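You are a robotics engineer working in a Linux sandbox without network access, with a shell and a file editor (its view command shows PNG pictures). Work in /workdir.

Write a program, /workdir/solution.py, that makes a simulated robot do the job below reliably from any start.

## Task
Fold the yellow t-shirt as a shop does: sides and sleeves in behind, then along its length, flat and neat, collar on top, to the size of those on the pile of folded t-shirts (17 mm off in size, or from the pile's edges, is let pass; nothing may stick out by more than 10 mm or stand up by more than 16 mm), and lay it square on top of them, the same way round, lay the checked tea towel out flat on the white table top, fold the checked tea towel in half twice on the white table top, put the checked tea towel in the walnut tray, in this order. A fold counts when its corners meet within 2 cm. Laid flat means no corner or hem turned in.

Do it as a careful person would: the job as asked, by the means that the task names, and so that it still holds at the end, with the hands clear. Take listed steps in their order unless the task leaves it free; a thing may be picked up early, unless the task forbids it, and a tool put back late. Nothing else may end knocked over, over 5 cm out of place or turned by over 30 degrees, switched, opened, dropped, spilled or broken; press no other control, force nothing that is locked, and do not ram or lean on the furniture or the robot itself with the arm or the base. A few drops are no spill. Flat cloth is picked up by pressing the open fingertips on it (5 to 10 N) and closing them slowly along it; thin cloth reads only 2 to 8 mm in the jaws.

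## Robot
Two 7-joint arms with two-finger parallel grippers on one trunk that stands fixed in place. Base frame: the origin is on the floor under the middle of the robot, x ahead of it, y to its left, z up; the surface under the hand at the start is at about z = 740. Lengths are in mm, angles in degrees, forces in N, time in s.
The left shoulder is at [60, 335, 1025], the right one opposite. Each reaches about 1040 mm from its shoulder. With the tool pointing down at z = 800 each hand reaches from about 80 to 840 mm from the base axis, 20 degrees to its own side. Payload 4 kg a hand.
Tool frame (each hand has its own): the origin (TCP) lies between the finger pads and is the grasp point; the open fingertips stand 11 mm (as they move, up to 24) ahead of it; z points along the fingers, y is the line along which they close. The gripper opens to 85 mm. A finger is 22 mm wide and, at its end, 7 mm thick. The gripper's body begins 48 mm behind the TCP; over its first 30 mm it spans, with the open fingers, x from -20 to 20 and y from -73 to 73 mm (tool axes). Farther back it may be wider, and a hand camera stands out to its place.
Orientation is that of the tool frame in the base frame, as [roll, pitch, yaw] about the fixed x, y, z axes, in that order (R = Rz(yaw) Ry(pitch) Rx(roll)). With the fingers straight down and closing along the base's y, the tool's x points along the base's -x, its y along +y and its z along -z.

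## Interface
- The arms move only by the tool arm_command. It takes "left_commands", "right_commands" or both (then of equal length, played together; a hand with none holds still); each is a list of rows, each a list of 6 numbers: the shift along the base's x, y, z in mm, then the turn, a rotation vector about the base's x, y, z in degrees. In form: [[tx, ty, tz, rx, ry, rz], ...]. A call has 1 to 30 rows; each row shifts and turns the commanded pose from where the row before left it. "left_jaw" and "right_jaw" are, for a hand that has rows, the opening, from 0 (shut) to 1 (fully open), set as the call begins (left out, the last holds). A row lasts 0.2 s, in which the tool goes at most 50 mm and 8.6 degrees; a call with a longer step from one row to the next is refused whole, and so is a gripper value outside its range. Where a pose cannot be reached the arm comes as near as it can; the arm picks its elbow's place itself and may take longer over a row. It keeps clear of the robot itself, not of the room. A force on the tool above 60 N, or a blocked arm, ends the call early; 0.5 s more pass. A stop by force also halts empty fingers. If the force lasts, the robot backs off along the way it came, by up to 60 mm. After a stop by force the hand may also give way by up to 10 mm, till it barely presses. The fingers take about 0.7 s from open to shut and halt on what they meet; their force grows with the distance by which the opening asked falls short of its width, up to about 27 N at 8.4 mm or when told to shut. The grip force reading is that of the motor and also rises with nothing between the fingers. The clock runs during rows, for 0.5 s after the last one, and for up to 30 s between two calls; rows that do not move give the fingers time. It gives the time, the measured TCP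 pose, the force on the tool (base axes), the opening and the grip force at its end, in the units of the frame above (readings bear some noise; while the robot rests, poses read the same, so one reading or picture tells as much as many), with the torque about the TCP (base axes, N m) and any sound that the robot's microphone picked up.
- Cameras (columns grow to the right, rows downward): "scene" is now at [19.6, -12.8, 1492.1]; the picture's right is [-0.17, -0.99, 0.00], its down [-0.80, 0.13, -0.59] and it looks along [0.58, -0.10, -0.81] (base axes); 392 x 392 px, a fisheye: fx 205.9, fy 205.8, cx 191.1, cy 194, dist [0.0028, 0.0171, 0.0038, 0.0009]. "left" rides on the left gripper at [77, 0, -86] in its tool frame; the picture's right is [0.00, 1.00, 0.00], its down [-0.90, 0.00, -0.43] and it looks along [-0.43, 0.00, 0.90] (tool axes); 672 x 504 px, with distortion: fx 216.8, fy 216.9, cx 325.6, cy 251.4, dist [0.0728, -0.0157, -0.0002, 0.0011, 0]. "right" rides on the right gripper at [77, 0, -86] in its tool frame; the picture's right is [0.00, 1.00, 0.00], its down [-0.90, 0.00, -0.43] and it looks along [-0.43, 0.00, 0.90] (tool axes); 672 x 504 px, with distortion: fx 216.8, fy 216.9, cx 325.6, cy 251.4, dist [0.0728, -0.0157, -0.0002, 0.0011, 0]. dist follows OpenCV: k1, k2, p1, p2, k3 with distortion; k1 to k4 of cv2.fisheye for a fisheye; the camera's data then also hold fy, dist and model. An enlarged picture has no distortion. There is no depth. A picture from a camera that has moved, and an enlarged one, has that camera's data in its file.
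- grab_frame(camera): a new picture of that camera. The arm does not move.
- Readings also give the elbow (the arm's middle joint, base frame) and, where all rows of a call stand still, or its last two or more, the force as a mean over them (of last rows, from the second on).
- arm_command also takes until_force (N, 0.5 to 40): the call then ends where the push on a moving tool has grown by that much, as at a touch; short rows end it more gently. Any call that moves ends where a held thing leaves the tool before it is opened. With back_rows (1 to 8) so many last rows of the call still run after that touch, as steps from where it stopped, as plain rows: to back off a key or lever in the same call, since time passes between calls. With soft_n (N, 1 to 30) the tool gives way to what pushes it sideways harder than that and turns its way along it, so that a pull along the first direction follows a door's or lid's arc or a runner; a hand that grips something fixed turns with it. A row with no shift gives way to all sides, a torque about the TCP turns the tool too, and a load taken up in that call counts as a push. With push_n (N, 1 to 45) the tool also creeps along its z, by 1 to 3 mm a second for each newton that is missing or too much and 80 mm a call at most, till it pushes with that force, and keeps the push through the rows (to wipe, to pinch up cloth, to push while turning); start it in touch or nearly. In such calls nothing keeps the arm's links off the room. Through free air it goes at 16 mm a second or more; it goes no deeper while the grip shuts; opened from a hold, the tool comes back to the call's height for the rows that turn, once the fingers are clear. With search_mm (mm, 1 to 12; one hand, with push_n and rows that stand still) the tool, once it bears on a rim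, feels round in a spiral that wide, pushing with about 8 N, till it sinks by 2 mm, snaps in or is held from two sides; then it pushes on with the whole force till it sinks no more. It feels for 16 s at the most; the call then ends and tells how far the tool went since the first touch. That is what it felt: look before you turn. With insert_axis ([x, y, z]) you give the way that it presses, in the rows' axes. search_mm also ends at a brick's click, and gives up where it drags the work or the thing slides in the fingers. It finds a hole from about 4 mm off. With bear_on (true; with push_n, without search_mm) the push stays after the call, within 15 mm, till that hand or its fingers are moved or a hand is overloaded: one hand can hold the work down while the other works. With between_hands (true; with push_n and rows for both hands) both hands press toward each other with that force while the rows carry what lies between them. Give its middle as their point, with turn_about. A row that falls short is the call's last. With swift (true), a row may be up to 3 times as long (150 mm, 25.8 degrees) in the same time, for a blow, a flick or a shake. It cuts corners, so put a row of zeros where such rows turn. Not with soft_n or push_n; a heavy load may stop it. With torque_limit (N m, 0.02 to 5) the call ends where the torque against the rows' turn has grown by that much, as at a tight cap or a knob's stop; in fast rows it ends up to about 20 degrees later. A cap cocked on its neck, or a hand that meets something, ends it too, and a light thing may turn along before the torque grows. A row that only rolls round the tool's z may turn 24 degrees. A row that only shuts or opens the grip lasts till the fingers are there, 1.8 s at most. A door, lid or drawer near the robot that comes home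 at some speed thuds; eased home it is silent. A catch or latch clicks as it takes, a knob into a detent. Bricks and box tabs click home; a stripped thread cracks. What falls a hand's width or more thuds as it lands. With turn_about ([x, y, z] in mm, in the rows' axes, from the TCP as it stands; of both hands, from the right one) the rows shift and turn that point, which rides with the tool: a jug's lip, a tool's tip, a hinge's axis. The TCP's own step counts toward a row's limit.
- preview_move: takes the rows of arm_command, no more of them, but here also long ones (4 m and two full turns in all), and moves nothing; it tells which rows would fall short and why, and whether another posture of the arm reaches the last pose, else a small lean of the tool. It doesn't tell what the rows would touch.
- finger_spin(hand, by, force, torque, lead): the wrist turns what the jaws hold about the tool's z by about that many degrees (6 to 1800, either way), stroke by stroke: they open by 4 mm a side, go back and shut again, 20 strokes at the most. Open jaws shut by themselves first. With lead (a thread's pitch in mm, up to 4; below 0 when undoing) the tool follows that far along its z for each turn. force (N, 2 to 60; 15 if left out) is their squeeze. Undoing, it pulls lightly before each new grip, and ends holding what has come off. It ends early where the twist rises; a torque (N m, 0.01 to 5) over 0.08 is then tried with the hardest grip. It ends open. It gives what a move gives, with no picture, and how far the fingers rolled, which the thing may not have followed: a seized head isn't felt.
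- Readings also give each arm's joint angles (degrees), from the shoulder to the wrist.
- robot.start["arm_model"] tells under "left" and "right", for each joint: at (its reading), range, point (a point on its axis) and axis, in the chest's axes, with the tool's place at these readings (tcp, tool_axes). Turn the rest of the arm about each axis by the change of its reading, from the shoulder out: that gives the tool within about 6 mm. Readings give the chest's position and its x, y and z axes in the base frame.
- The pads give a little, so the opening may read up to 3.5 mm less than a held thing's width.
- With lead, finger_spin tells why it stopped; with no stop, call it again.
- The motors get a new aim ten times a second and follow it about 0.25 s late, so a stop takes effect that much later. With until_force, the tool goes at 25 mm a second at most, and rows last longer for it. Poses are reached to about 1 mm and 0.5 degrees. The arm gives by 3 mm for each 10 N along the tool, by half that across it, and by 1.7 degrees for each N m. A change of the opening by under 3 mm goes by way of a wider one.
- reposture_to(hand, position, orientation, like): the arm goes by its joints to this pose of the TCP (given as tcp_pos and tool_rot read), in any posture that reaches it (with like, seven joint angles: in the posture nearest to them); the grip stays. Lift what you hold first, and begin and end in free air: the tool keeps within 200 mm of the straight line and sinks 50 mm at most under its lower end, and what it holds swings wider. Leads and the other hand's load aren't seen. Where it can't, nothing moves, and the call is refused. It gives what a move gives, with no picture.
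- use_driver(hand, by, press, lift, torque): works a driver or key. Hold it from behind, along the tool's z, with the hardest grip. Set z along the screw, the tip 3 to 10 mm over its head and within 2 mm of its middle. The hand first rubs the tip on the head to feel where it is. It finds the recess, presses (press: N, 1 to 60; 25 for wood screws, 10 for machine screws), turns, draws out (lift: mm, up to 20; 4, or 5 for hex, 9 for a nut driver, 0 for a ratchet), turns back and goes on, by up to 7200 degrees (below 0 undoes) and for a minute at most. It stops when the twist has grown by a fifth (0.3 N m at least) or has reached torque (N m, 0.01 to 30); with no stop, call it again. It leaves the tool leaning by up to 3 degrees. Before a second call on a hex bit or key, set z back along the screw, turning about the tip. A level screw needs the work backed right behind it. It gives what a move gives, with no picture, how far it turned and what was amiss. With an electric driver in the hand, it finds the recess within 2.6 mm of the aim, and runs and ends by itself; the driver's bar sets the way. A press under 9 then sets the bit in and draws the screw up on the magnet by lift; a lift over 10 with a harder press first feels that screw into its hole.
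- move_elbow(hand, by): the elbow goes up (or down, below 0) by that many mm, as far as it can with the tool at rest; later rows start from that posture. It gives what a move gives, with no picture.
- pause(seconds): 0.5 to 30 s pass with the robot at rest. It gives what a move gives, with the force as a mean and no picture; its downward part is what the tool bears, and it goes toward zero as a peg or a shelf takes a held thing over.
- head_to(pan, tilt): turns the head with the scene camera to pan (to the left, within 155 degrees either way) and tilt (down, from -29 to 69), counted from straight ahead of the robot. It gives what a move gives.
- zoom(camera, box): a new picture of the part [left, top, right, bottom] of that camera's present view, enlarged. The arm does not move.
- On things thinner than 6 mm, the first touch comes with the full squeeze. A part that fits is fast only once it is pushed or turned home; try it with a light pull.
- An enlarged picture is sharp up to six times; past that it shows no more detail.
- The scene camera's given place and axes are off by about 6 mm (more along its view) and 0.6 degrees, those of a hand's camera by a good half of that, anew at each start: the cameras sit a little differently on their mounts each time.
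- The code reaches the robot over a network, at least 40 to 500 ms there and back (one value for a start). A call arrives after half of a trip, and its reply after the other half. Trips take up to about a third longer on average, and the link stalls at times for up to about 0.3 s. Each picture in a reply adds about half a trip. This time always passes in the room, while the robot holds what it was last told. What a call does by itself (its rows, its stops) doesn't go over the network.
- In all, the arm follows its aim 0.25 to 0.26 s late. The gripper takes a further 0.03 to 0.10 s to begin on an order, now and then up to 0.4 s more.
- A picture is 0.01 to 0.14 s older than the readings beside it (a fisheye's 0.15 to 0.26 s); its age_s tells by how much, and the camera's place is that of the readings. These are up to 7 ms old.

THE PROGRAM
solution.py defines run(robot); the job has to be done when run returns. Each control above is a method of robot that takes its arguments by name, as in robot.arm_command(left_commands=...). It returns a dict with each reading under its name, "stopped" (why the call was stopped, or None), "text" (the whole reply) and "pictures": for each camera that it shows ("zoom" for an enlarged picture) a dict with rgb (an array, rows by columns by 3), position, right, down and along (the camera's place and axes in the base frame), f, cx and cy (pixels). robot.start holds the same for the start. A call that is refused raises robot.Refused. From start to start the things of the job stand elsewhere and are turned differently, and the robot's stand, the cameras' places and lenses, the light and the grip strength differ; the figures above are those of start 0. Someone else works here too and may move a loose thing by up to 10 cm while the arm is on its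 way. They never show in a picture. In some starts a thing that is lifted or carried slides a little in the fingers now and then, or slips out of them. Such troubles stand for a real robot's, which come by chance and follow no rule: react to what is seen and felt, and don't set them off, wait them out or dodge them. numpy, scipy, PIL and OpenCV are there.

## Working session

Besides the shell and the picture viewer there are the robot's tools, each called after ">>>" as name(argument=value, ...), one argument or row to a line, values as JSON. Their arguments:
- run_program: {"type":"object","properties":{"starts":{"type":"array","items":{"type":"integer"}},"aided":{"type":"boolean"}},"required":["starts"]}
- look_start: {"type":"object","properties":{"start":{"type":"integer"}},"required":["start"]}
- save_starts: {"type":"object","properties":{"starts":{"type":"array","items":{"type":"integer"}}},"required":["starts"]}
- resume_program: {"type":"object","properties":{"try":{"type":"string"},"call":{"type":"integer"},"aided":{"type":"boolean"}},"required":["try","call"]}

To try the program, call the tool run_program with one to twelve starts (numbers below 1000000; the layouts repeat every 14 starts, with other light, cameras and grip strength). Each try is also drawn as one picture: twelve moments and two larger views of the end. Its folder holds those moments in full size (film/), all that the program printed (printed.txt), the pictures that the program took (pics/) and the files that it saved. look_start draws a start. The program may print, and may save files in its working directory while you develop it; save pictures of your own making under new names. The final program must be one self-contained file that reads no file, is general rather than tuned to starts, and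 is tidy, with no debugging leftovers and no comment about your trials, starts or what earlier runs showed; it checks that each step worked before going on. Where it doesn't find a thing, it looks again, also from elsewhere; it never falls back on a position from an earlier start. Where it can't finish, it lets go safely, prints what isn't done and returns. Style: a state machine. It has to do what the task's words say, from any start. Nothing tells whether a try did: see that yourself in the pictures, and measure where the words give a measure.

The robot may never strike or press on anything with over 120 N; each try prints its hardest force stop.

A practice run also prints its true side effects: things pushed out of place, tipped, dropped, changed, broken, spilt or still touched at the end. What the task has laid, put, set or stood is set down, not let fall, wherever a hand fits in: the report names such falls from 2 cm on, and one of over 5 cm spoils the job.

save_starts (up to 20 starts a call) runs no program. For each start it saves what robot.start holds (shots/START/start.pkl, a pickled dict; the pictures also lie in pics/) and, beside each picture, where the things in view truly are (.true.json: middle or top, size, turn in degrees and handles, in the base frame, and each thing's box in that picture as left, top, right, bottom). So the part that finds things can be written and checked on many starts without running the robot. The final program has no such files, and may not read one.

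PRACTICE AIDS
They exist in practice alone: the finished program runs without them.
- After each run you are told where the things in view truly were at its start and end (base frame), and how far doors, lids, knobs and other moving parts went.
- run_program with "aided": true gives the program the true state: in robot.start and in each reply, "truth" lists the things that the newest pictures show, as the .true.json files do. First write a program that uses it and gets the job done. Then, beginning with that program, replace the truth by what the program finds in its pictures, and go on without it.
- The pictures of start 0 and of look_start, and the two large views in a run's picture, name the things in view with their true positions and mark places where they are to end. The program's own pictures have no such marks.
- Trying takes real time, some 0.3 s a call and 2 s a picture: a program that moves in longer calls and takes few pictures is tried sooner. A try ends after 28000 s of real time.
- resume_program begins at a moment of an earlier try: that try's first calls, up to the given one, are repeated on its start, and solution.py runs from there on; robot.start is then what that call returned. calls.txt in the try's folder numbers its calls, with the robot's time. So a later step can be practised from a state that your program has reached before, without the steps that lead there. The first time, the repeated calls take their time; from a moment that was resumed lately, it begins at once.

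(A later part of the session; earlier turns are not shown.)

```bash
cd /workdir && cat src/a*.py src/b*.py
```

```text
"""Fold a crumpled t-shirt onto its pile; spread a tea towel, fold it and put it in a tray."""
import contextlib
import functools
import itertools
from collections import Counter

import cv2
import numpy as np
from scipy import ndimage, optimize
from scipy.spatial import cKDTree
from scipy.spatial.transform import Rotation

HANDS = ("left", "right")
SIDE = {"left": 1.0, "right": -1.0}
TABLE_DEPTH = 690.0
CHECK = 21.0
TOWEL_SIZE = np.array([436.0, 294.0])
TRAY_HEIGHT, TRAY_FLOOR = 30.0, 6.0


class Setback(Exception):
    """A step did not work; the state machine lets go, looks again and retries."""


class OutOfReach(Setback):
    """A move was not begun, because the hands cannot make it."""


# ---------------------------------------------------------------- plane geometry

def norm(v):
    return np.linalg.norm(v, axis=-1)


def unit(v):
    v = np.asarray(v, float)
    return v / (norm(v)[..., None] + 1e-9)


def ray(degrees):
    a = np.radians(degrees)
    return np.stack([np.cos(a), np.sin(a)], axis=-1)


def heading(v):
    v = np.asarray(v, float)
    return np.degrees(np.arctan2(v[..., 1], v[..., 0]))


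def wrap(degrees, period=360.0):
    return (degrees + period / 2) % period - period / 2


def left_of(v):
    return np.stack([-v[..., 1], v[..., 0]], axis=-1)


class Frame:
    """A place and a heading on the table."""

    def __init__(self, origin, angle):
        self.origin = np.array(origin[:2], float)
        self.angle = float(angle)
        self.axes = np.array([ray(self.angle), ray(self.angle + 90)])

    def world(self, points):
        return self.origin + np.asarray(points, float) @ self.axes

    def local(self, points):
        return (np.asarray(points, float) - self.origin) @ self.axes.T

    def moved(self, along, aside=0.0, turn=0.0):
        return Frame(self.world([along, aside]), self.angle + turn)

    def toward(self, other, part):
        return Frame(self.origin + part * (other.origin - self.origin),
                     self.angle + part * wrap(other.angle - self.angle))


class Box(Frame):
    """A rectangle on the table; size[0] runs along its heading."""

    def __init__(self, origin, angle, size):
        super().__init__(origin, angle)
        self.size = np.array(size, float)

    def corners(self, margin=0.0):
        signs = np.array([[1, 1], [-1, 1], [-1, -1], [1, -1]])
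        return self.world(signs * (self.size / 2 + margin))

    def beyond(self, points):
        """How far points lie outside the rectangle (negative inside)."""
        return (np.abs(self.local(points)) - self.size / 2).max(axis=-1)


def steered(start, goal, count=8):
    """Frames from one to another, each of which moves along its heading, forward or backward."""
    pull = norm(goal.origin - start.origin) / 3 * np.sign(start.local(goal.origin)[0])
    a, b, c, d = start.origin, start.world([pull, 0]), goal.world([-pull, 0]), goal.origin
    t = np.linspace(0, 1, count + 1)[:, None]
    places = (1 - t) ** 3 * a + 3 * t * (1 - t) * ((1 - t) * b + t * c) + t ** 3 * d
    ways = (1 - t) ** 2 * (b - a) + 2 * t * (1 - t) * (c - b) + t ** 2 * (d - c)
    return [Frame(place, start.angle + wrap(heading(way * pull) - start.angle)) for place, way in zip(places, ways)]


def resample(polygon, step):
    """Evenly spaced points round a closed polygon."""
    loop = np.vstack([polygon, polygon[:1]])
    arc = np.r_[0, np.cumsum(norm(np.diff(loop, axis=0)))]
    at = np.linspace(0, arc[-1], max(8, round(arc[-1] / step)), endpoint=False)
    return np.c_[np.interp(at, arc, loop[:, 0]), np.interp(at, arc, loop[:, 1])]


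# ---------------------------------------------------------------- arms
# A hand pose is [x, y, height, yaw, lean_x, lean_y]: the middle of the shut fingertips,
# their lowest point's height over the table, the heading of the camera's side, and the
# angle by which the fingers lean from straight down toward x and y.

SHOULDER = {hand: np.array([60.0, 335.0 * SIDE[hand], 1025.0]) for hand in HANDS}
UPPER_ARM, FOREARM, WRIST_TO_TIP, TCP_TO_TIP = 421.0, 314.0, 334.0, 24.0
MIN_STRETCH, MAX_STRETCH, MAX_WRIST_BEND = 300.0, 712.0, 108.0
MAX_LEAN, MAX_LEAN_BACK = 50.0, 35.0
FULL_OPENING = 85.0
ROW_MM, ROW_DEG = 49.0, 8.4
SETTLE = 3
EMPTY_JAWS, ONE_LAYER, TWO_LAYERS, FIRM_GRIP = 0.9, 0.6, 1.75, 14.0
ARM_GAP = 14.0
HAND_SPHERES = np.array([[0, 0, -15, 22], [0, 35, -75, 35], [0, -35, -75, 35], [0, 0, -140, 45], [0, 0, -200, 48],
                         [0, 0, -265, 50], [80, 0, -115, 32], [60, 0, -190, 45], [-40, 0, -105, 28]])
SPHERE_RADII = np.r_[HAND_SPHERES[:, 3], [58] * 7]


def pose(xy, height, yaw, lean=(0.0, 0.0)):
    return np.array([xy[0], xy[1], height, yaw, lean[0], lean[1]], float)


def raised(p, by):
    return p + [0, 0, by, 0, 0, 0]


def pointing(lean):
    """Direction of the fingers for a lean."""
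    a = np.radians(norm(lean))[..., None]
    return np.concatenate([unit(lean) * np.sin(a), -np.cos(a)], axis=-1)


def lean_rotation(lean):
    return Rotation.from_rotvec([lean[1], -lean[0], 0], degrees=True)


def tool_rotation(p):
    return lean_rotation(p[4:]) * Rotation.from_euler("xyz", [180, 0, p[3]], degrees=True)


def finger_dip(axes, opening=0.0):
    """How far the lowest corner of a finger lies under the middle of the shut tips."""
    return 11 * abs(axes[2, 0]) + (opening / 2 + 7) * abs(axes[2, 1])


def finger_retreat(opening):
    """How far the fingertips draw back as the jaws open."""
    return max(0.0, 56.5 - np.sqrt(57.15 ** 2 - (opening / 2 - 5) ** 2))


class Arms:
    """Moves the fingertips of both hands along paths of hand poses."""

    def __init__(self, robot):
        self.robot = robot
        self.reading = robot.start
        self.table_z = 740.0
        self.at = {hand: np.zeros(6) for hand in HANDS}
        self.jaws = dict.fromkeys(HANDS, FULL_OPENING)
        self.sync()

    # -- readings

    def call(self, name, **arguments):
        try:
            reply = getattr(self.robot, name)(**arguments)
        except self.robot.Refused as refusal:
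            raise Setback(f"{name} was refused: {refusal}") from refusal
        if "left_tcp_pos" in reply:
            self.reading = reply
        return reply

    def measured(self, hand):
        """Middle of the shut fingertips and the tool's rotation, as read."""
        turn = Rotation.from_euler("xyz", self.reading[hand + "_tool_rot"], degrees=True)
        return self.reading[hand + "_tcp_pos"] + turn.apply([0, 0, TCP_TO_TIP]), turn

    def sync(self, hands=HANDS):
        for hand in hands:
            tip, turn = self.measured(hand)
            axes = turn.as_matrix()
            lean = unit(axes[:2, 2]) * np.degrees(np.arccos(np.clip(-axes[2, 2], -1, 1)))
            yaw = heading((lean_rotation(lean).inv() * turn).apply([1, 0, 0]))
            roll = -SIDE[hand] * self.reading[hand + "_joint angles"][6]
            near = heading(tip - SHOULDER[hand]) + roll
            height = tip[2] - finger_dip(axes) - self.table_z
            self.at[hand] = pose(tip, height, near + wrap(yaw - near), lean)

    def width(self, hand):
        return self.reading[hand + "_gripper_width"]

    def force(self, hand):
        return np.array(self.reading.get(hand + "_mean force", self.reading[hand + "_contact_force"]))

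    def holds(self, hand):
        return EMPTY_JAWS < self.width(hand) and self.jaws[hand] == 0

    # -- a rough model of the arm, elbow up

    def posture(self, hand, p, lean):
        """Elbow, wrist and whether the arm reaches, for one or many leans."""
        fingers = pointing(lean)
        wrist = p[:3] + [0, 0, self.table_z] - WRIST_TO_TIP * fingers
        span = norm(wrist - SHOULDER[hand])[..., None]
        out = (wrist - SHOULDER[hand]) / span
        up = unit([0, 0, 1] - out * out[..., 2:])
        along = np.minimum((span ** 2 + UPPER_ARM ** 2 - FOREARM ** 2) / (2 * span), UPPER_ARM)
        elbow = SHOULDER[hand] + out * along + up * np.sqrt(UPPER_ARM ** 2 - along ** 2)
        bend = (unit(wrist - elbow) * fingers).sum(axis=-1)
        sideways = abs((left_of(unit(out[..., :2])) * fingers[..., :2]).sum(axis=-1))
        fits = (span[..., 0] <= MAX_STRETCH) & (norm((span * out)[..., :2]) >= MIN_STRETCH - 70 * sideways)
        return elbow, wrist, fits & (bend >= np.cos(np.radians(MAX_WRIST_BEND)))

    def within_reach(self, hand, p):
        """The pose, leaning to or from the shoulder as much as the reach needs."""
        extra = np.arange(-70, 95, 0.5)
        leans = p[4:] + extra[:, None] * unit(p[:2] - SHOULDER[hand][:2])
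        reaches = self.posture(hand, p, leans)[2]
        return np.r_[p[:4], leans[np.where(reaches, abs(extra), 200 + abs(extra - 60)).argmin()]]

    def spheres(self, hand, p):
        """Centres of the spheres that enclose a hand and its forearm."""
        elbow, wrist, _ = self.posture(hand, p, p[4:])
        on_tool = tool_rotation(p).apply(HAND_SPHERES[:, :3]) + p[:3] + [0, 0, self.table_z]
        return np.vstack([on_tool, np.linspace(wrist, elbow, len(SPHERE_RADII) - len(on_tool))])

    # -- moving

    def tcp(self, p):
        turn = tool_rotation(p)
        axes = turn.as_matrix()
        return p[:3] + [0, 0, self.table_z + finger_dip(axes)] - TCP_TO_TIP * axes[:, 2], turn

    def row(self, a, b):
        (from_place, from_turn), (to_place, to_turn) = self.tcp(a), self.tcp(b)
        return np.r_[to_place - from_place, (to_turn * from_turn.inv()).as_rotvec(degrees=True)]

    def rows(self, path, hands, scale=1.0):
        """Rows for a path: a list of {hand: pose, "step": mm a row}. Also its last poses."""
        rows = {hand: [] for hand in hands}
        aim = {hand: self.at[hand] for hand in hands}
        now = dict(aim)
        for way in path:
            goal = {hand: way.get(hand, aim[hand]) for hand in hands}
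            travel = max(norm(goal[hand][:3] - aim[hand][:3]) for hand in hands)
            count = max(1, int(np.ceil(travel / way.get("step", ROW_MM * scale))))
            for _ in range(6):
                poses = {hand: [now[hand]] + [self.within_reach(hand, p) for p in
                                              np.linspace(aim[hand], goal[hand], count + 1)[1:]]
                         for hand in hands}
                steps = np.array([[self.row(a, b) for a, b in itertools.pairwise(poses[hand])]
                                  for hand in hands])
                load = np.maximum(norm(steps[..., :3]) / ROW_MM, norm(steps[..., 3:]) / ROW_DEG)
                load = load.max(axis=0) / scale
                if np.median(load) <= 1:
                    break
                count = int(np.ceil(count * np.median(load) * 1.02))
            for hand, of_hand in zip(hands, steps):
                for step, parts in zip(of_hand, np.maximum(1, np.ceil(load)).astype(int)):
                    rows[hand] += [(step / parts).tolist()] * parts
            aim, now = goal, {hand: poses[hand][-1] for hand in hands}
        return rows, now

    def move(self, *path, jaws=None, rest=0, **options):
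        """Follow a path, then rest for some rows. jaws: {hand: opening in mm}, set first."""
        jaws = jaws or {}
        self.jaws.update(jaws)
        hands = [hand for hand in HANDS if hand in jaws or any(hand in way for way in path)]
        rows, end = self.rows(path, hands, 2.9 if options.get("swift") else 1.0)
        rows = {hand: rows[hand] + [[0.0] * 6] * rest for hand in hands}
        openings = {hand + "_jaw": float(np.clip(w / FULL_OPENING, 0, 1)) for hand, w in jaws.items()}
        for first in range(0, len(rows[hands[0]]), 30):
            commands = {hand + "_commands": rows[hand][first:first + 30] for hand in hands}
            reply = self.call("arm_command", **commands, **openings, **options)
            openings = {}
            fell_short = "out of reach" in reply["text"]
            if reply["stopped"] or fell_short:
                self.sync(hands)
                if "until_force" in options and not fell_short:
                    return reply
                if path and "left the tool" in reply["text"] and all(self.jaws[hand] for hand in hands):
                    return self.move(path[-1], rest=1, **options)
                raise Setback(reply["stopped"] or "a hand fell short of its path")
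        self.at.update(end)
        if "push_n" in options:
            self.sync(hands)
        return self.reading

    def can_follow(self, plan):
        path = [{hand: raised(track[0], 110) for hand, track in plan.items()}, *as_path(plan)]
        for scale in (4, 8, 16):
            rows, _ = self.rows(path, list(plan), scale)
            if max(map(len, rows.values())) <= 30:
                break
        reply = self.call("preview_move", **{hand + "_commands": rows[hand][:30] for hand in plan})
        return "fall short" not in reply["text"]

    def rest_pose(self, hand):
        return pose([380, 520 * SIDE[hand]], 260, 0)

    def reset_posture(self, hand):
        """Go by the joints to the resting pose, with the wrist in the middle of its range."""
        place, turn = self.tcp(self.rest_pose(hand))
        self.call("reposture_to", hand=hand, position=place.tolist(),
                  orientation=turn.as_euler("xyz", degrees=True).tolist(),
                  like=[-30, 12, 0, 102, 0, 66, 30])
        self.sync([hand])

    def withdraw(self, hands=HANDS):
        """Take the hands up and out of the head camera's view."""
        away = [hand for hand in hands if norm(self.at[hand] - self.rest_pose(hand)) > 25]
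        if away:
            self.move({hand: raised(self.at[hand], max(0, 130 - self.at[hand][2])) for hand in away},
                      {hand: self.rest_pose(hand) for hand in away}, rest=1)
            self.sync(away)
        for hand in away:
            elbow = self.posture(hand, self.at[hand], self.at[hand][4:])[0]
            joints = self.reading[hand + "_joint angles"]
            if norm(elbow - self.reading[hand + "_elbow"]) > 70 or abs(joints[2]) > 60 or joints[5] < 0:
                self.reset_posture(hand)

    def feel_height(self, spot, above):
        """Height of what lies at a spot, felt with the shut fingertips."""
        (hand, track), = self.choose([[pose(spot, above, 0)]], 90).items()
        self.hover({hand: track[0]}, 0, 40)
        self.move({hand: track[0]}, rest=1)
        self.move({hand: raised(track[0], -above), "step": 3}, until_force=3)
        height = self.at[hand][2]
        self.move({hand: raised(track[0], 40)})
        return height

    # -- choosing hands and wrist angles

    def variants(self, hand, track, slack):
        """(cost, track, spheres) for the ways a hand can pinch at track[0] and follow the rest."""
        found = []
        tilts = np.arange(-MAX_LEAN_BACK, MAX_LEAN + 1)
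        for twist, half_turns in itertools.product({0, slack / 2, -slack / 2, slack, -slack}, range(-3, 4)):
            turned = np.array(track) + [0, 0, 0, twist + 180 * half_turns, 0, 0]
            roll = np.abs(turned[:, 3] - heading(turned[:, :2] - SHOULDER[hand][:2])).max()
            camera = ray(turned[:, 3])
            possible = tilts[self.posture(hand, turned[0], tilts[:, None] * camera[0])[2]]
            for extra in (0, 12, -12, 25, -25) if roll <= 160 and len(possible) else ():
                forward = (turned[:, 4:] * camera).sum(axis=1)
                wanted = np.clip(forward + extra, -MAX_LEAN_BACK, MAX_LEAN)
                tilted = turned.copy()
                tilted[:, 4:] += (wanted - forward)[:, None] * camera
                tilted[0, 4:] = possible[np.abs(possible - wanted[0]).argmin()] * camera[0]
                forced = [norm(self.within_reach(hand, tilted[i]) - turned[i]) for i in (0, -1)]
                cost = 0.5 * abs(twist) + forced[0] + 0.7 * forced[1] + 0.05 * roll + max(0, roll - 125)
                found.append((cost + 0.1 * abs(extra), tilted))
        return [(cost, track, np.array([self.spheres(hand, self.within_reach(hand, p)) for p in track]))
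                for cost, track in sorted(found, key=lambda variant: variant[0])[:30]]

    def plans(self, tracks, slack=20.0, orders=None):
        """(cost, {hand: track}) for one or two equally long tracks, cheapest first."""
        found = []
        for order in orders or itertools.permutations(HANDS, len(tracks)):
            options = [self.variants(hand, track, slack) for hand, track in zip(order, tracks)]
            for choice in itertools.product(*options):
                costs, chosen, spheres = zip(*choice)
                gap = forearm_gap = np.inf
                if len(choice) == 2:
                    apart = norm(spheres[0][:, :, None] - spheres[1][:, None]).min(axis=0)
                    gaps = apart - SPHERE_RADII[:, None] - SPHERE_RADII
                    gap, forearm_gap = gaps.min(), min(gaps[-5:].min(), gaps[:, -5:].min())
                if gap >= ARM_GAP and forearm_gap >= 2 * ARM_GAP:
                    cramped = 0.5 * max(0, 50 - gap) + 2 * max(0, 45 - forearm_gap)
                    found.append((sum(costs) + cramped, dict(zip(order, chosen))))
        return sorted(found, key=lambda plan: plan[0])

    def first_workable(self, plans):
        """A cheap one of the (cost, plan) that the robot says it can follow; the hands swap roles in turn."""
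        by_roles = {}
        for _, plan in sorted(plans, key=lambda plan: plan[0]):
            by_roles.setdefault(tuple(plan), []).append(plan)
        for rank, ranked in itertools.product((0, 1, 3, 7, 15, 30, 60, 100), by_roles.values()):
            if rank < len(ranked) and self.can_follow(ranked[rank]):
                return ranked[rank]
        raise OutOfReach("no way to reach that")

    def choose(self, tracks, slack=20.0):
        return self.first_workable(self.plans(tracks, slack))

    # -- cloth

    def hover(self, poses, opening, height=110.0):
        self.move({hand: raised(p, height) for hand, p in poses.items()}, jaws=dict.fromkeys(poses, opening), rest=1)
        self.sync(poses)

    def bear(self, hands, press, **options):
        """Let fingertips that nearly touch sink till they press."""
        for _ in range(4):
            self.move({hand: self.at[hand] for hand in hands}, rest=2, push_n=press, **options)
            if min(self.force(hand)[2] for hand in hands) > 0.4 * press:
                break

    def pinch(self, poses, opening=36.0, press=7.0):
        """Press the open fingertips on the cloth and shut them along it; an empty hand tries wider."""
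        for wider in (0, 8, 16):
            drop = finger_retreat(opening + wider)
            self.move({hand: raised(p, 14 - drop) for hand, p in poses.items()},
                      {hand: raised(p, 2 - drop) for hand, p in poses.items()})
            self.bear(poses, press)
            self.shut(poses, press)
            poses = {hand: p for hand, p in poses.items() if not self.holds(hand)}
            if not poses:
                return
            self.move({hand: raised(p, 16) for hand, p in poses.items()},
                      jaws=dict.fromkeys(poses, opening + wider + 8), rest=1)
        self.check_hold(poses)

    def shut(self, hands, press):
        self.move(jaws=dict.fromkeys(hands, 0), rest=1, push_n=press)
        for _ in range(2):
            weak = [hand for hand in hands if self.reading[hand + "_finger_force"] < FIRM_GRIP]
            for opening in (3.2, 0) if weak else ():
                self.move(jaws=dict.fromkeys(weak, opening), rest=1)

    def slide(self, plan, press):
        """Press the fingertips lightly on what lies under them and shift them as the plan's tracks do."""
        tracks = {hand: self.at[hand] + (track - track[0]) * [1, 1, 0, 1, 0, 0] for hand, track in plan.items()}
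        self.move(*as_path(tracks, 0, 1) * 2, *as_path(tracks, 1, step=10), push_n=press)

    def check_hold(self, hands):
        for hand in hands:
            if not self.holds(hand):
                raise Setback(f"the {hand} hand is empty")

    def let_go(self, hands, opening=30.0, away=None, rise=12.0):
        """Open the jaws and draw the fingers out, shifting by away[hand] on the way up."""
        away = away or {}
        axes = {hand: tool_rotation(self.at[hand]).as_matrix() for hand in hands}
        self.move({hand: raised(self.at[hand], finger_dip(axes[hand], opening) - finger_dip(axes[hand]))
                   for hand in hands}, jaws=dict.fromkeys(hands, opening), rest=1)
        out = {hand: self.at[hand] + pose(away.get(hand, (0, 0)), rise, 0) for hand in hands}
        self.move({**out, "step": 20}, {hand: raised(p, 80) for hand, p in out.items()})


def as_path(plan, first=0, last=None, **extra):
    """The waypoints of a plan as a path."""
    count = len(next(iter(plan.values())))
    return [{**{hand: track[i] for hand, track in plan.items()}, **extra} for i in range(count)[first:last]]
```

```bash
cd /workdir && cat src/c*.py src/d*.py
```

```text
# ---------------------------------------------------------------- head camera

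class Picture:
    """An enlarged picture, which has no distortion, with its camera's corrected place."""

    def __init__(self, data, correction):
        self.data = data
        self.position = data["position"] + correction[:3]
        axes = np.array([data["right"], data["down"], data["along"]])
        self.axes = Rotation.from_rotvec(correction[3:], degrees=True).apply(axes)

    def pixels(self, points):
        seen = (points - self.position) @ self.axes.T
        return seen[..., :2] / seen[..., 2:] * self.data["f"] + [self.data["cx"], self.data["cy"]]

    def colours(self, points):
        """Colours at a grid of points in space, and which of the points are in the picture."""
        rgb = self.data["rgb"]
        pixels = self.pixels(points).astype(np.float32)
        inside = ((pixels >= 0) & (pixels <= np.array(rgb.shape[1::-1]) - 1)).all(axis=-1)
        return cv2.remap(rgb, pixels, None, cv2.INTER_CUBIC, borderMode=cv2.BORDER_REPLICATE), inside


class TopView:
    """A part of the table redrawn as from above: far is up, left is left."""

    def __init__(self, low, high, mm, height, camera):
        self.high, self.mm, self.height, self.camera = np.array(high, float), mm, height, camera
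        self.shape = tuple(np.ceil((self.high - low) / mm).astype(int))
        self.points = self.high - np.moveaxis(np.indices(self.shape), 0, -1) * mm
        self.rgb = self.value = self.warmth = self.yellowness = None

    def paint(self, rgb):
        """Take colours that are scaled so that the table is grey."""
        self.rgb = rgb
        logs = np.log(cv2.GaussianBlur(rgb, (0, 0), 0.8) + 0.03)
        self.value = rgb.max(axis=-1)
        self.warmth = logs[..., 0] - logs[..., 1]
        self.yellowness = logs[..., 1] - logs[..., 2]

    def place(self, columns_rows):
        return self.high - np.asarray(columns_rows, float)[..., ::-1] * self.mm

    def pixel(self, points):
        return ((self.high - points) / self.mm)[..., ::-1]

    def read(self, image, points):
        at = np.moveaxis(self.pixel(np.atleast_2d(points))[..., ::-1], -1, 0)
        return ndimage.map_coordinates(image, at, order=0 if image.dtype == bool else 1, mode="nearest")

    def disc(self, radius):
        size = 2 * max(1, round(radius / self.mm)) + 1
        return cv2.getStructuringElement(cv2.MORPH_ELLIPSE, (size, size))

    def opened(self, mask, radius):
        return cv2.morphologyEx(mask.astype(np.uint8), cv2.MORPH_OPEN, self.disc(radius)) > 0

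    def closed(self, mask, radius):
        return cv2.morphologyEx(mask.astype(np.uint8), cv2.MORPH_CLOSE, self.disc(radius)) > 0

    def grown(self, mask, radius):
        return cv2.dilate(mask.astype(np.uint8), self.disc(radius)) > 0

    def blurred(self, image, sigma):
        return cv2.GaussianBlur(image.astype(np.float32), (0, 0), sigma / self.mm)

    def filled(self, polygon):
        corners = np.round(self.pixel(polygon) * 8).astype(np.int32)
        return cv2.fillPoly(np.zeros(self.shape, np.uint8), [corners], 1, shift=3) > 0

    def area(self, mask):
        return mask.sum() * self.mm ** 2

    def outline(self, mask, step=2.0):
        """The mask's border, counter-clockwise as seen from above."""
        contours, _ = cv2.findContours(mask.astype(np.uint8), cv2.RETR_EXTERNAL, cv2.CHAIN_APPROX_NONE)
        border = self.place(max(contours, key=cv2.contourArea)[:, 0])
        if cv2.contourArea(border.astype(np.float32), oriented=True) < 0:
            border = border[::-1]
        border = resample(ndimage.gaussian_filter1d(border, 1.5, axis=0, mode="wrap"), step)
        return border + outward(border) * self.mm / 2

    def at_height(self, points, height):
        """Where things seen at these points are, if they are that high over the table."""
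        shrink = (self.camera[2] - np.asarray(height, float)) / (self.camera[2] - self.height)
        return self.camera[:2] + (points - self.camera[:2]) * shrink[..., None]

    def footprint(self, mask, near_height, far_height):
        """Outline of a thick thing: its near side is seen at its foot, its far side at its top."""
        border = self.outline(mask)
        facing = (outward(border) * unit(border - self.camera[:2])).sum(axis=1)
        return self.at_height(border, np.interp(facing, [-0.15, 0.15], [near_height, far_height]))


def outward(border, reach=3):
    return -left_of(unit(np.roll(border, -reach, axis=0) - np.roll(border, reach, axis=0)))


def main_patch(mask, weight=None):
    """The connected part of a mask with the most weight, holes filled."""
    labels, count = ndimage.label(mask)
    if count == 0:
        return mask
    sums = ndimage.sum_labels(mask if weight is None else weight, labels, range(1, count + 1))
    return ndimage.binary_fill_holes(labels == 1 + sums.argmax())


class Eye:
    """Looks with the head camera, which is aimed once and then calibrated on the fingertips."""

    def __init__(self, arms):
        self.arms = arms
        self.correction = np.zeros(6)
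        self.grey = None
        arms.call("head_to", pan=0, tilt=50)
        self.wide = arms.call("grab_frame", camera="scene")["pictures"]["scene"]

    def camera(self):
        """The camera's place, its height counted from the table."""
        return self.wide["position"] + self.correction[:3] - [0, 0, self.arms.table_z]

    def picture(self, points):
        """An enlarged picture that shows these points in space."""
        wide = self.wide
        seen = (points - wide["position"]) @ np.array([wide["right"], wide["down"], wide["along"]]).T
        angle = np.arctan2(norm(seen[:, :2]), seen[:, 2])
        bent = angle * (1 + sum(k * angle ** (2 * i + 2) for i, k in enumerate(wide["dist"])))
        pixels = unit(seen[:, :2]) * bent[:, None] * wide["f"] + [wide["cx"], wide["cy"]]
        middle = (pixels.min(axis=0) + pixels.max(axis=0)) / 2
        half = max(28, np.ptp(pixels, axis=0).max() / 2 + 4)
        box = np.clip(np.r_[middle - half, middle + half], 0, len(wide["rgb"])).round()
        reply = self.arms.call("zoom", camera="scene", box=box.astype(int).tolist())
        return Picture(reply["pictures"]["zoom"], self.correction)

    def top_view(self, low, high, mm=1.0, height=0.0, tile=400.0):
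        """Put a top view together from pictures that each show about tile mm of the table."""
        low, high = np.array(low, float), np.array(high, float)
        counts = np.ceil((high - low) / [1.25 * tile, tile]).astype(int)
        pictures = []
        for cell in np.ndindex(*counts):
            corners = low + (cell + np.array([[0, 0], [0, 1], [1, 0], [1, 1]])) * (high - low) / counts
            pictures.append(self.picture(np.c_[corners, [self.arms.table_z + height] * 4]))
        return self.compose(pictures, TopView(low, high, mm, height, self.camera()))

    def compose(self, pictures, view):
        points = np.dstack([view.points, np.full(view.shape, self.arms.table_z + view.height)])
        rgb = np.zeros(view.shape + (3,), np.float32)
        nearest = np.full(view.shape, np.inf)
        for picture in pictures:
            colours, inside = picture.colours(points)
            off_centre = np.abs(picture.pixels(points) - len(picture.data["rgb"]) / 2).max(axis=-1)
            better = inside & (off_centre < nearest)
            rgb[better], nearest[better] = colours[better], off_centre[better]
        view.paint(rgb / self.table_colour(rgb[np.isfinite(nearest)]).astype(np.float32))
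        return view

    def table_colour(self, colours):
        """The table's colour among these: the commonest bright tint at first, later the like of it."""
        colours = colours[::5] + 1.0
        tints = -np.diff(np.log(colours), axis=1)
        if self.grey is None:
            bright = colours.min(axis=1) >= np.median(colours.min(axis=1))
            self.grey = np.median(colours[bright], axis=0)
        alike = norm(tints + np.diff(np.log(self.grey))) < 0.08
        return np.median(colours[alike], axis=0) if alike.mean() > 0.03 else self.grey

    def fingertip(self, hand):
        """(picture data, true point, its pixel) for the end of the dark line between the shut pads."""
        tip, turn = self.arms.measured(hand)
        side, across, down = turn.as_matrix().T
        mark, mm = tip - 11 * side, 0.25
        picture = self.picture(mark + np.array([[-25], [25]]))
        grid = np.arange(-45, 30, mm)[:, None, None] * down + np.arange(-30, 30, mm)[:, None] * across
        grey = cv2.GaussianBlur(picture.colours(mark + grid)[0].mean(axis=-1), (0, 0), 1) + 8
        ridge = np.minimum(np.roll(grey, 9, axis=1), np.roll(grey, -9, axis=1)) - grey
        ridge[:, :9] = ridge[:, -9:] = 0
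        row, column = np.unravel_index(ndimage.uniform_filter1d(ridge, 72, axis=0).argmax(), ridge.shape)
        line = ridge[:, max(0, column - 2):column + 3].max(axis=1)
        strength = np.median(line[max(0, row - 30):row + 30])
        if strength < 0.12 * grey[row, column]:
            return None
        end = row + np.argmax(np.cumsum(line[row:] - strength / 2))
        return picture.data, mark, picture.pixels(mark + grid[end, column])

    def calibrate(self, sightings):
        def errors(correction):
            misses = [(Picture(data, correction).pixels(mark) - pixel) / data["f"] * norm(mark - data["position"])
                      for data, mark, pixel in sightings]
            return np.r_[np.ravel(misses) / 0.6, correction / [7, 7, 7, 0.7, 0.7, 0.7]]

        self.correction = optimize.least_squares(errors, self.correction, loss="soft_l1", f_scale=1.5).x


# ---------------------------------------------------------------- finding things

def fit_box(border):
    """The rectangle that a roughly rectangular outline follows; its heading runs along its length."""
    (x, y), size, angle = cv2.minAreaRect(border.astype(np.float32))
    box = Box((x, y), angle, size) if size[0] >= size[1] else Box((x, y), angle + 90, size[::-1])

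    def errors(v):
        return Box(v[:2], v[2], v[3:]).beyond(border)

    v = optimize.least_squares(errors, np.r_[box.origin, box.angle, box.size], loss="cauchy", f_scale=2).x
    return Box(v[:2], v[2], v[3:])


def bounding_box(border, angle):
    local = Frame((0, 0), angle).local(border)
    middle = (local.min(axis=0) + local.max(axis=0)) / 2
    return Box(Frame((0, 0), angle).world(middle), angle, np.ptp(local, axis=0))


def find_table(view):
    xs, ys = np.moveaxis(view.points, -1, 0)
    plain = (np.hypot(view.warmth, view.yellowness) < 0.1) & (view.value > 0.45)
    white = main_patch(view.opened(plain & (xs < xs.max() - 150), 8))
    if view.area(white) < 2e5:
        raise Setback("the white table top is not in view")
    near = np.median(np.where(white, xs, np.inf).min(axis=0)[white.any(axis=0)]) + 14
    right, left = (sign * np.median(np.where(white, sign * ys, np.inf).min(axis=1)[white.any(axis=1)])
                   for sign in (1, -1))
    return Box((near + TABLE_DEPTH / 2, (left + right) / 2), 0, (TABLE_DEPTH, left - right))


def shirt_mask(view, table):
    yellow = (view.yellowness > 0.45) & (view.yellowness > 1.5 * view.warmth) & (view.warmth > -0.1)
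    return main_patch(view.opened(yellow & (table.beyond(view.points) < 60), 1.5))


def red_checks(view):
    return (view.warmth > 0.55) & (view.yellowness < 0.4 * view.warmth) & (view.value > 0.45)


def find_tray(view, table):
    brown = (view.warmth > 0.12) & (view.yellowness > -0.2) & (view.yellowness < 0.55) & (view.value < 0.8)
    brown &= table.beyond(view.points) < 8
    wood = main_patch(view.opened(ndimage.binary_fill_holes(view.closed(brown, 3)), 12), view.opened(brown, 16))
    if view.area(wood) < 2.5e4:
        raise Setback("the tray is not in view")
    hull = cv2.convexHull(view.points[wood].astype(np.float32))[:, 0]
    return fit_box(view.footprint(view.filled(hull), 0, TRAY_HEIGHT))


def collar_first(border):
    """The rectangle round a folded shirt, headed toward the end that the shoulders and neck notch."""
    angle = fit_box(border).angle
    for _ in range(2):
        box = bounding_box(border, angle)
        local = box.local(border)
        sides = [local[(abs(local[:, 0]) < 0.36 * box.size[0]) & (sign * local[:, 1] > 0.3 * box.size[1])]
                 for sign in (1, -1)]
        slopes = [np.polyfit(*side.T, 1)[0] for side in sides if len(side) > 5]
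        angle += np.degrees(np.arctan(np.mean(slopes or [0])))
    box = bounding_box(border, angle)
    local = box.local(border)
    notch = [-box.beyond(border[sign * local[:, 0] > 0.3 * box.size[0]]).mean() for sign in (1, -1)]
    return bounding_box(border, wrap(angle + (180 if notch[1] > notch[0] else 0)))


def pile_colours(view, table):
    return (np.hypot(view.warmth, view.yellowness) > 0.2) & (view.warmth < 0) & (table.beyond(view.points) < -8)


def find_pile(view, table, height):
    cool = pile_colours(view, table)
    pile = main_patch(view.opened(cool, 12))
    if view.area(pile) < 2e4:
        raise Setback("the pile is not in view")
    hue = np.degrees(np.arctan2(view.yellowness, -view.warmth))
    top = main_patch(view.opened(cool & view.grown(pile, 12) & (abs(hue - np.median(hue[pile])) < 35), 2))
    return collar_first(view.footprint(top, height - 11, height - 11))


# ---------------------------------------------------------------- reading the towel

def towel_mask(view, table):
    """Red and pink checks, and the white ones that lie between them."""
    red = view.opened(red_checks(view) & (table.beyond(view.points) < 60), 1.5)
    tinted = (view.warmth > 0.14) & (view.yellowness < 0.55 * view.warmth)
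    tinted &= view.grown(red, 1.3 * CHECK) & (view.value > 0.45) | view.grown(red, 3 * CHECK) & (view.value > 0.75)
    half = round(0.68 * CHECK / view.mm)
    padded = np.pad(view.opened(tinted, 1).astype(np.uint8), half + 1)
    bridged = padded.copy()
    for angle in range(0, 180, 10):
        line = np.zeros((2 * half + 1, 2 * half + 1), np.uint8)
        end = np.round(half * ray(angle)).astype(int)
        cv2.line(line, (half - end).tolist(), (half + end).tolist(), 1)
        bridged |= cv2.morphologyEx(padded, cv2.MORPH_CLOSE, line | line[::-1, ::-1])
    return main_patch(bridged[half + 1:-half - 1, half + 1:-half - 1] > 0, red)


def bright_part(view, mask):
    """A flat towel's mask without the dull wood beside it."""
    return main_patch(view.opened(mask & (view.value > 0.55 * np.median(view.value[mask])), 3))


def with_white_hems(view, mask, table):
    """The mask, grown to the smoothest line along which the brightness steps down to the table."""
    border = view.outline(view.closed(mask, 6), 1.5)
    normals = unit(ndimage.gaussian_filter1d(outward(border), 4, axis=0, mode="wrap"))
    offsets = np.arange(-3, 15, 0.5)

    def across(shift):
        return border[:, None] + (offsets + shift)[:, None] * normals[:, None]

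    red = np.log(view.blurred(view.rgb[..., 0], 0.7) + 0.05)
    step = np.clip(view.read(red, across(-1.5)) - view.read(red, across(1.5)), 0, 0.25)
    not_table_edge = (table.beyond(across(5)) < 0) | (table.beyond(across(-6)) > 0)
    score = step * not_table_edge - 0.002 * abs(offsets)
    score -= np.clip(view.read(view.warmth * (view.value > 0.55), across(3)) - 0.1, 0, 0.2)
    bend = 0.03 * abs(offsets - offsets[:, None])
    totals = [score[0]]
    for row in score[1:]:
        totals.append(row + (totals[-1] - bend).max(axis=1))
    chosen = [totals[-1].argmax()]
    for total in totals[-2::-1]:
        chosen.append((total - bend[chosen[-1]]).argmax())
    return view.filled(border + (offsets[chosen[::-1], None] - view.mm) * normals)


class Cloth:
    """A cloth as it is seen lying on the table."""

    STEP = 2.0

    def __init__(self, view, mask, near_height=1.0, far_height=2.0):
        self.view, self.mask = view, mask
        self.border = view.footprint(mask, near_height, far_height)
        self.area = cv2.contourArea(self.border.astype(np.float32))
        self.centre = view.points[mask].mean(axis=0)

    def extreme(self, direction):
        return self.border[(self.border @ direction).argmax()]

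    def closest(self, point):
        return self.border[norm(self.border - point).argmin()]

    def inward(self, point, radius=45.0):
        """Direction from a point of the outline into the cloth."""
        cloth = self.view.points[self.mask]
        near = cloth[norm(cloth - point) < radius]
        return unit((near.mean(axis=0) if len(near) else self.centre) - point)

    def tip_grip(self, tip, depth):
        """(point, yaw) for a pinch across a tip of the outline."""
        inward = self.inward(tip)
        return tip + depth * inward, heading(inward)

    def crossing(self, frame, aside):
        """Where the cloth begins and ends on a line that runs along a frame's heading."""
        local = frame.local(self.border)
        along = local[abs(local[:, 1] - aside) < 6, 0]
        if not len(along):
            raise Setback("the cloth is not where it is to be folded")
        return along.min(), along.max()

    def side(self, frame, sign, spare=(30, 55)):
        """The line that the left (1) or right (-1) side follows in a frame, and how far it strays from it."""
        local = frame.local(self.border)
        low, high = local.min(axis=0), local.max(axis=0)
        local = local[(local[:, 0] > low[0] + spare[0]) & (local[:, 0] < high[0] - spare[1])]
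        local = local[sign * (local[:, 1] - (low[1] + high[1]) / 2) > 0]
        if len(local) < 20:
            raise Setback("the cloth has lost its shape")
        line = np.polyfit(*local.T, 1)
        return line, abs(local[:, 1] - np.polyval(line, local[:, 0])).max()


class Towel(Cloth):
    """Its hems run with the checks, so they can be told from most folds."""

    def __init__(self, view, mask, table, thickness=2.0):
        super().__init__(view, with_white_hems(view, mask, table), thickness / 3, thickness)
        down, right = np.gradient(view.blurred(np.sqrt(np.clip(view.warmth, 0.02, 1)), 1.5))
        slope = (down + 1j * right) * ~view.grown(~self.mask, 4)
        weave = slope ** 4 / (abs(slope) ** 2 + 1e-12)
        self.weave = [view.blurred(part, 3) for part in (weave.real, weave.imag, abs(weave))]
        self.box = fit_box(self.border)
        self.corners = np.array([self.extreme(ray(self.box.angle + a)) for a in (45, 135, 225, 315)])

    def along(self, index, mm):
        """The point that far along the outline from one of its points."""
        return self.border[(index + np.round(np.divide(mm, self.STEP)).astype(int)) % len(self.border)]

    def tips(self):
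        """Indices of the points at which the outline turns sharply."""
        index = np.arange(len(self.border))
        turn = sum(wrap(heading(self.along(index, mm) - self.border) - heading(self.border - self.along(index, -mm)))
                   for mm in (16, 32, 48)) / 3
        return index[(turn == ndimage.maximum_filter1d(turn, 41, mode="wrap")) & (turn > 28)]

    def with_checks(self, start, end):
        """1 where the checks just inside a stretch of the outline run along it, 0 where they run askew."""
        strip = np.linspace(start, end, 40)[:, None] + np.arange(4, 30, 3)[:, None] * left_of(unit(end - start))
        real, imaginary, total = (self.view.read(part, strip).sum() for part in self.weave)
        askew = wrap(heading([real, imaginary]) / 4 - heading(end - start), 90)
        return np.exp(-(askew / 12) ** 2) * min(1.0, np.hypot(real, imaginary) / (0.14 * total + 1e-9))

    def corner_likeness(self, tip):
        a, b, c, d = self.along(tip, [-70, -14, 14, 70])
        square = np.exp(-((wrap(heading(d - c) - heading(b - a)) - 90) / 28) ** 2)
        return square * min(self.with_checks(a, b), self.with_checks(c, d))

    def hem_likeness(self, first, last):
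        """From 0 to 1, how much the outline from one tip to another is straight and runs with the checks."""
        start, end = self.border[[first, last]]
        between = np.roll(self.border, -first, axis=0)[:(last - first) % len(self.border) + 1]
        bulge = -Frame(start, heading(end - start)).local(between)[:, 1]
        thirds = between[np.linspace(0, len(between) - 1, 4).astype(int)]
        checks = np.mean([self.with_checks(*part) for part in itertools.pairwise(thirds)])
        return checks * np.exp(-(bulge.max() / 32) ** 2 - (bulge.min() / 55) ** 2)

    def hems(self):
        """(score, end, end) for the stretches that may be a whole hem, likeliest first."""
        corner = {tip: self.corner_likeness(tip) for tip in self.tips()}
        found = []
        for first, last in itertools.permutations(corner, 2):
            length = norm(self.border[first] - self.border[last])
            if 190 < length < TOWEL_SIZE[0] + 20:
                whole = np.exp(-(abs(length + 8 - TOWEL_SIZE).min() / 28) ** 2)
                ends = corner[first] + corner[last] + 0.7 * whole + length / 1400
                found.append((ends * self.hem_likeness(first, last), *self.border[[first, last]]))
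        return sorted(found, key=lambda hem: -hem[0])

    def side_lengths(self):
        """Between the corners: a row of length and width for each pair of opposite sides."""
        return norm(self.corners - np.roll(self.corners, -1, axis=0)).reshape(2, 2)

    def side_lines(self):
        """The lines that the ends (0) and the sides (1) of the box follow, by (axis, sign)."""
        local = self.box.local(self.border)
        lines = {}
        for axis, sign in itertools.product((0, 1), (1, -1)):
            side = local[(sign * local[:, axis] > 0) & (abs(local[:, 1 - axis]) < 0.35 * self.box.size[1 - axis])]
            lines[axis, sign] = np.polyfit(side[:, 1 - axis], side[:, axis], 1)
        return lines

    def skew(self):
        """By how much the first diagonal is longer than the second, going by the sides and by the corners."""
        slant = sum(slope for slope, _ in self.side_lines().values())
        by_sides = slant * TOWEL_SIZE.prod() / norm(TOWEL_SIZE)
        return 0.6 * by_sides - 0.4 * np.diff(norm(self.corners[:2] - self.corners[2:]))[0]

    def bluntness(self):
        """By how much each corner is broader than a right angle would be."""
        tips = (Frame(corner, self.box.angle + 45 + 90 * i).local(self.border) for i, corner in enumerate(self.corners))
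        return np.array([np.ptp(tip[tip[:, 0] > -9, 1]) / 2 - 9 for tip in tips])

    def end(self, way):
        """The two corners that lie toward a heading, the one with the greater y first."""
        corners = np.array([self.extreme(ray(way + turn)) for turn in (45, -45)])
        return corners[np.argsort(-corners[:, 1])]

    def corner_losses(self):
        """How far the cloth falls short of each point at which two of its sides would meet."""
        local, lines = self.box.local(self.border), self.side_lines()
        losses = []
        for a, b in ((1, 1), (-1, 1), (-1, -1), (1, -1)):
            meet = np.linalg.solve([[1, -lines[0, a][0]], [-lines[1, b][0], 1]], [lines[0, a][1], lines[1, b][1]])
            losses.append(((meet - local) @ unit([a, b])).min())
        return np.array(losses)
```

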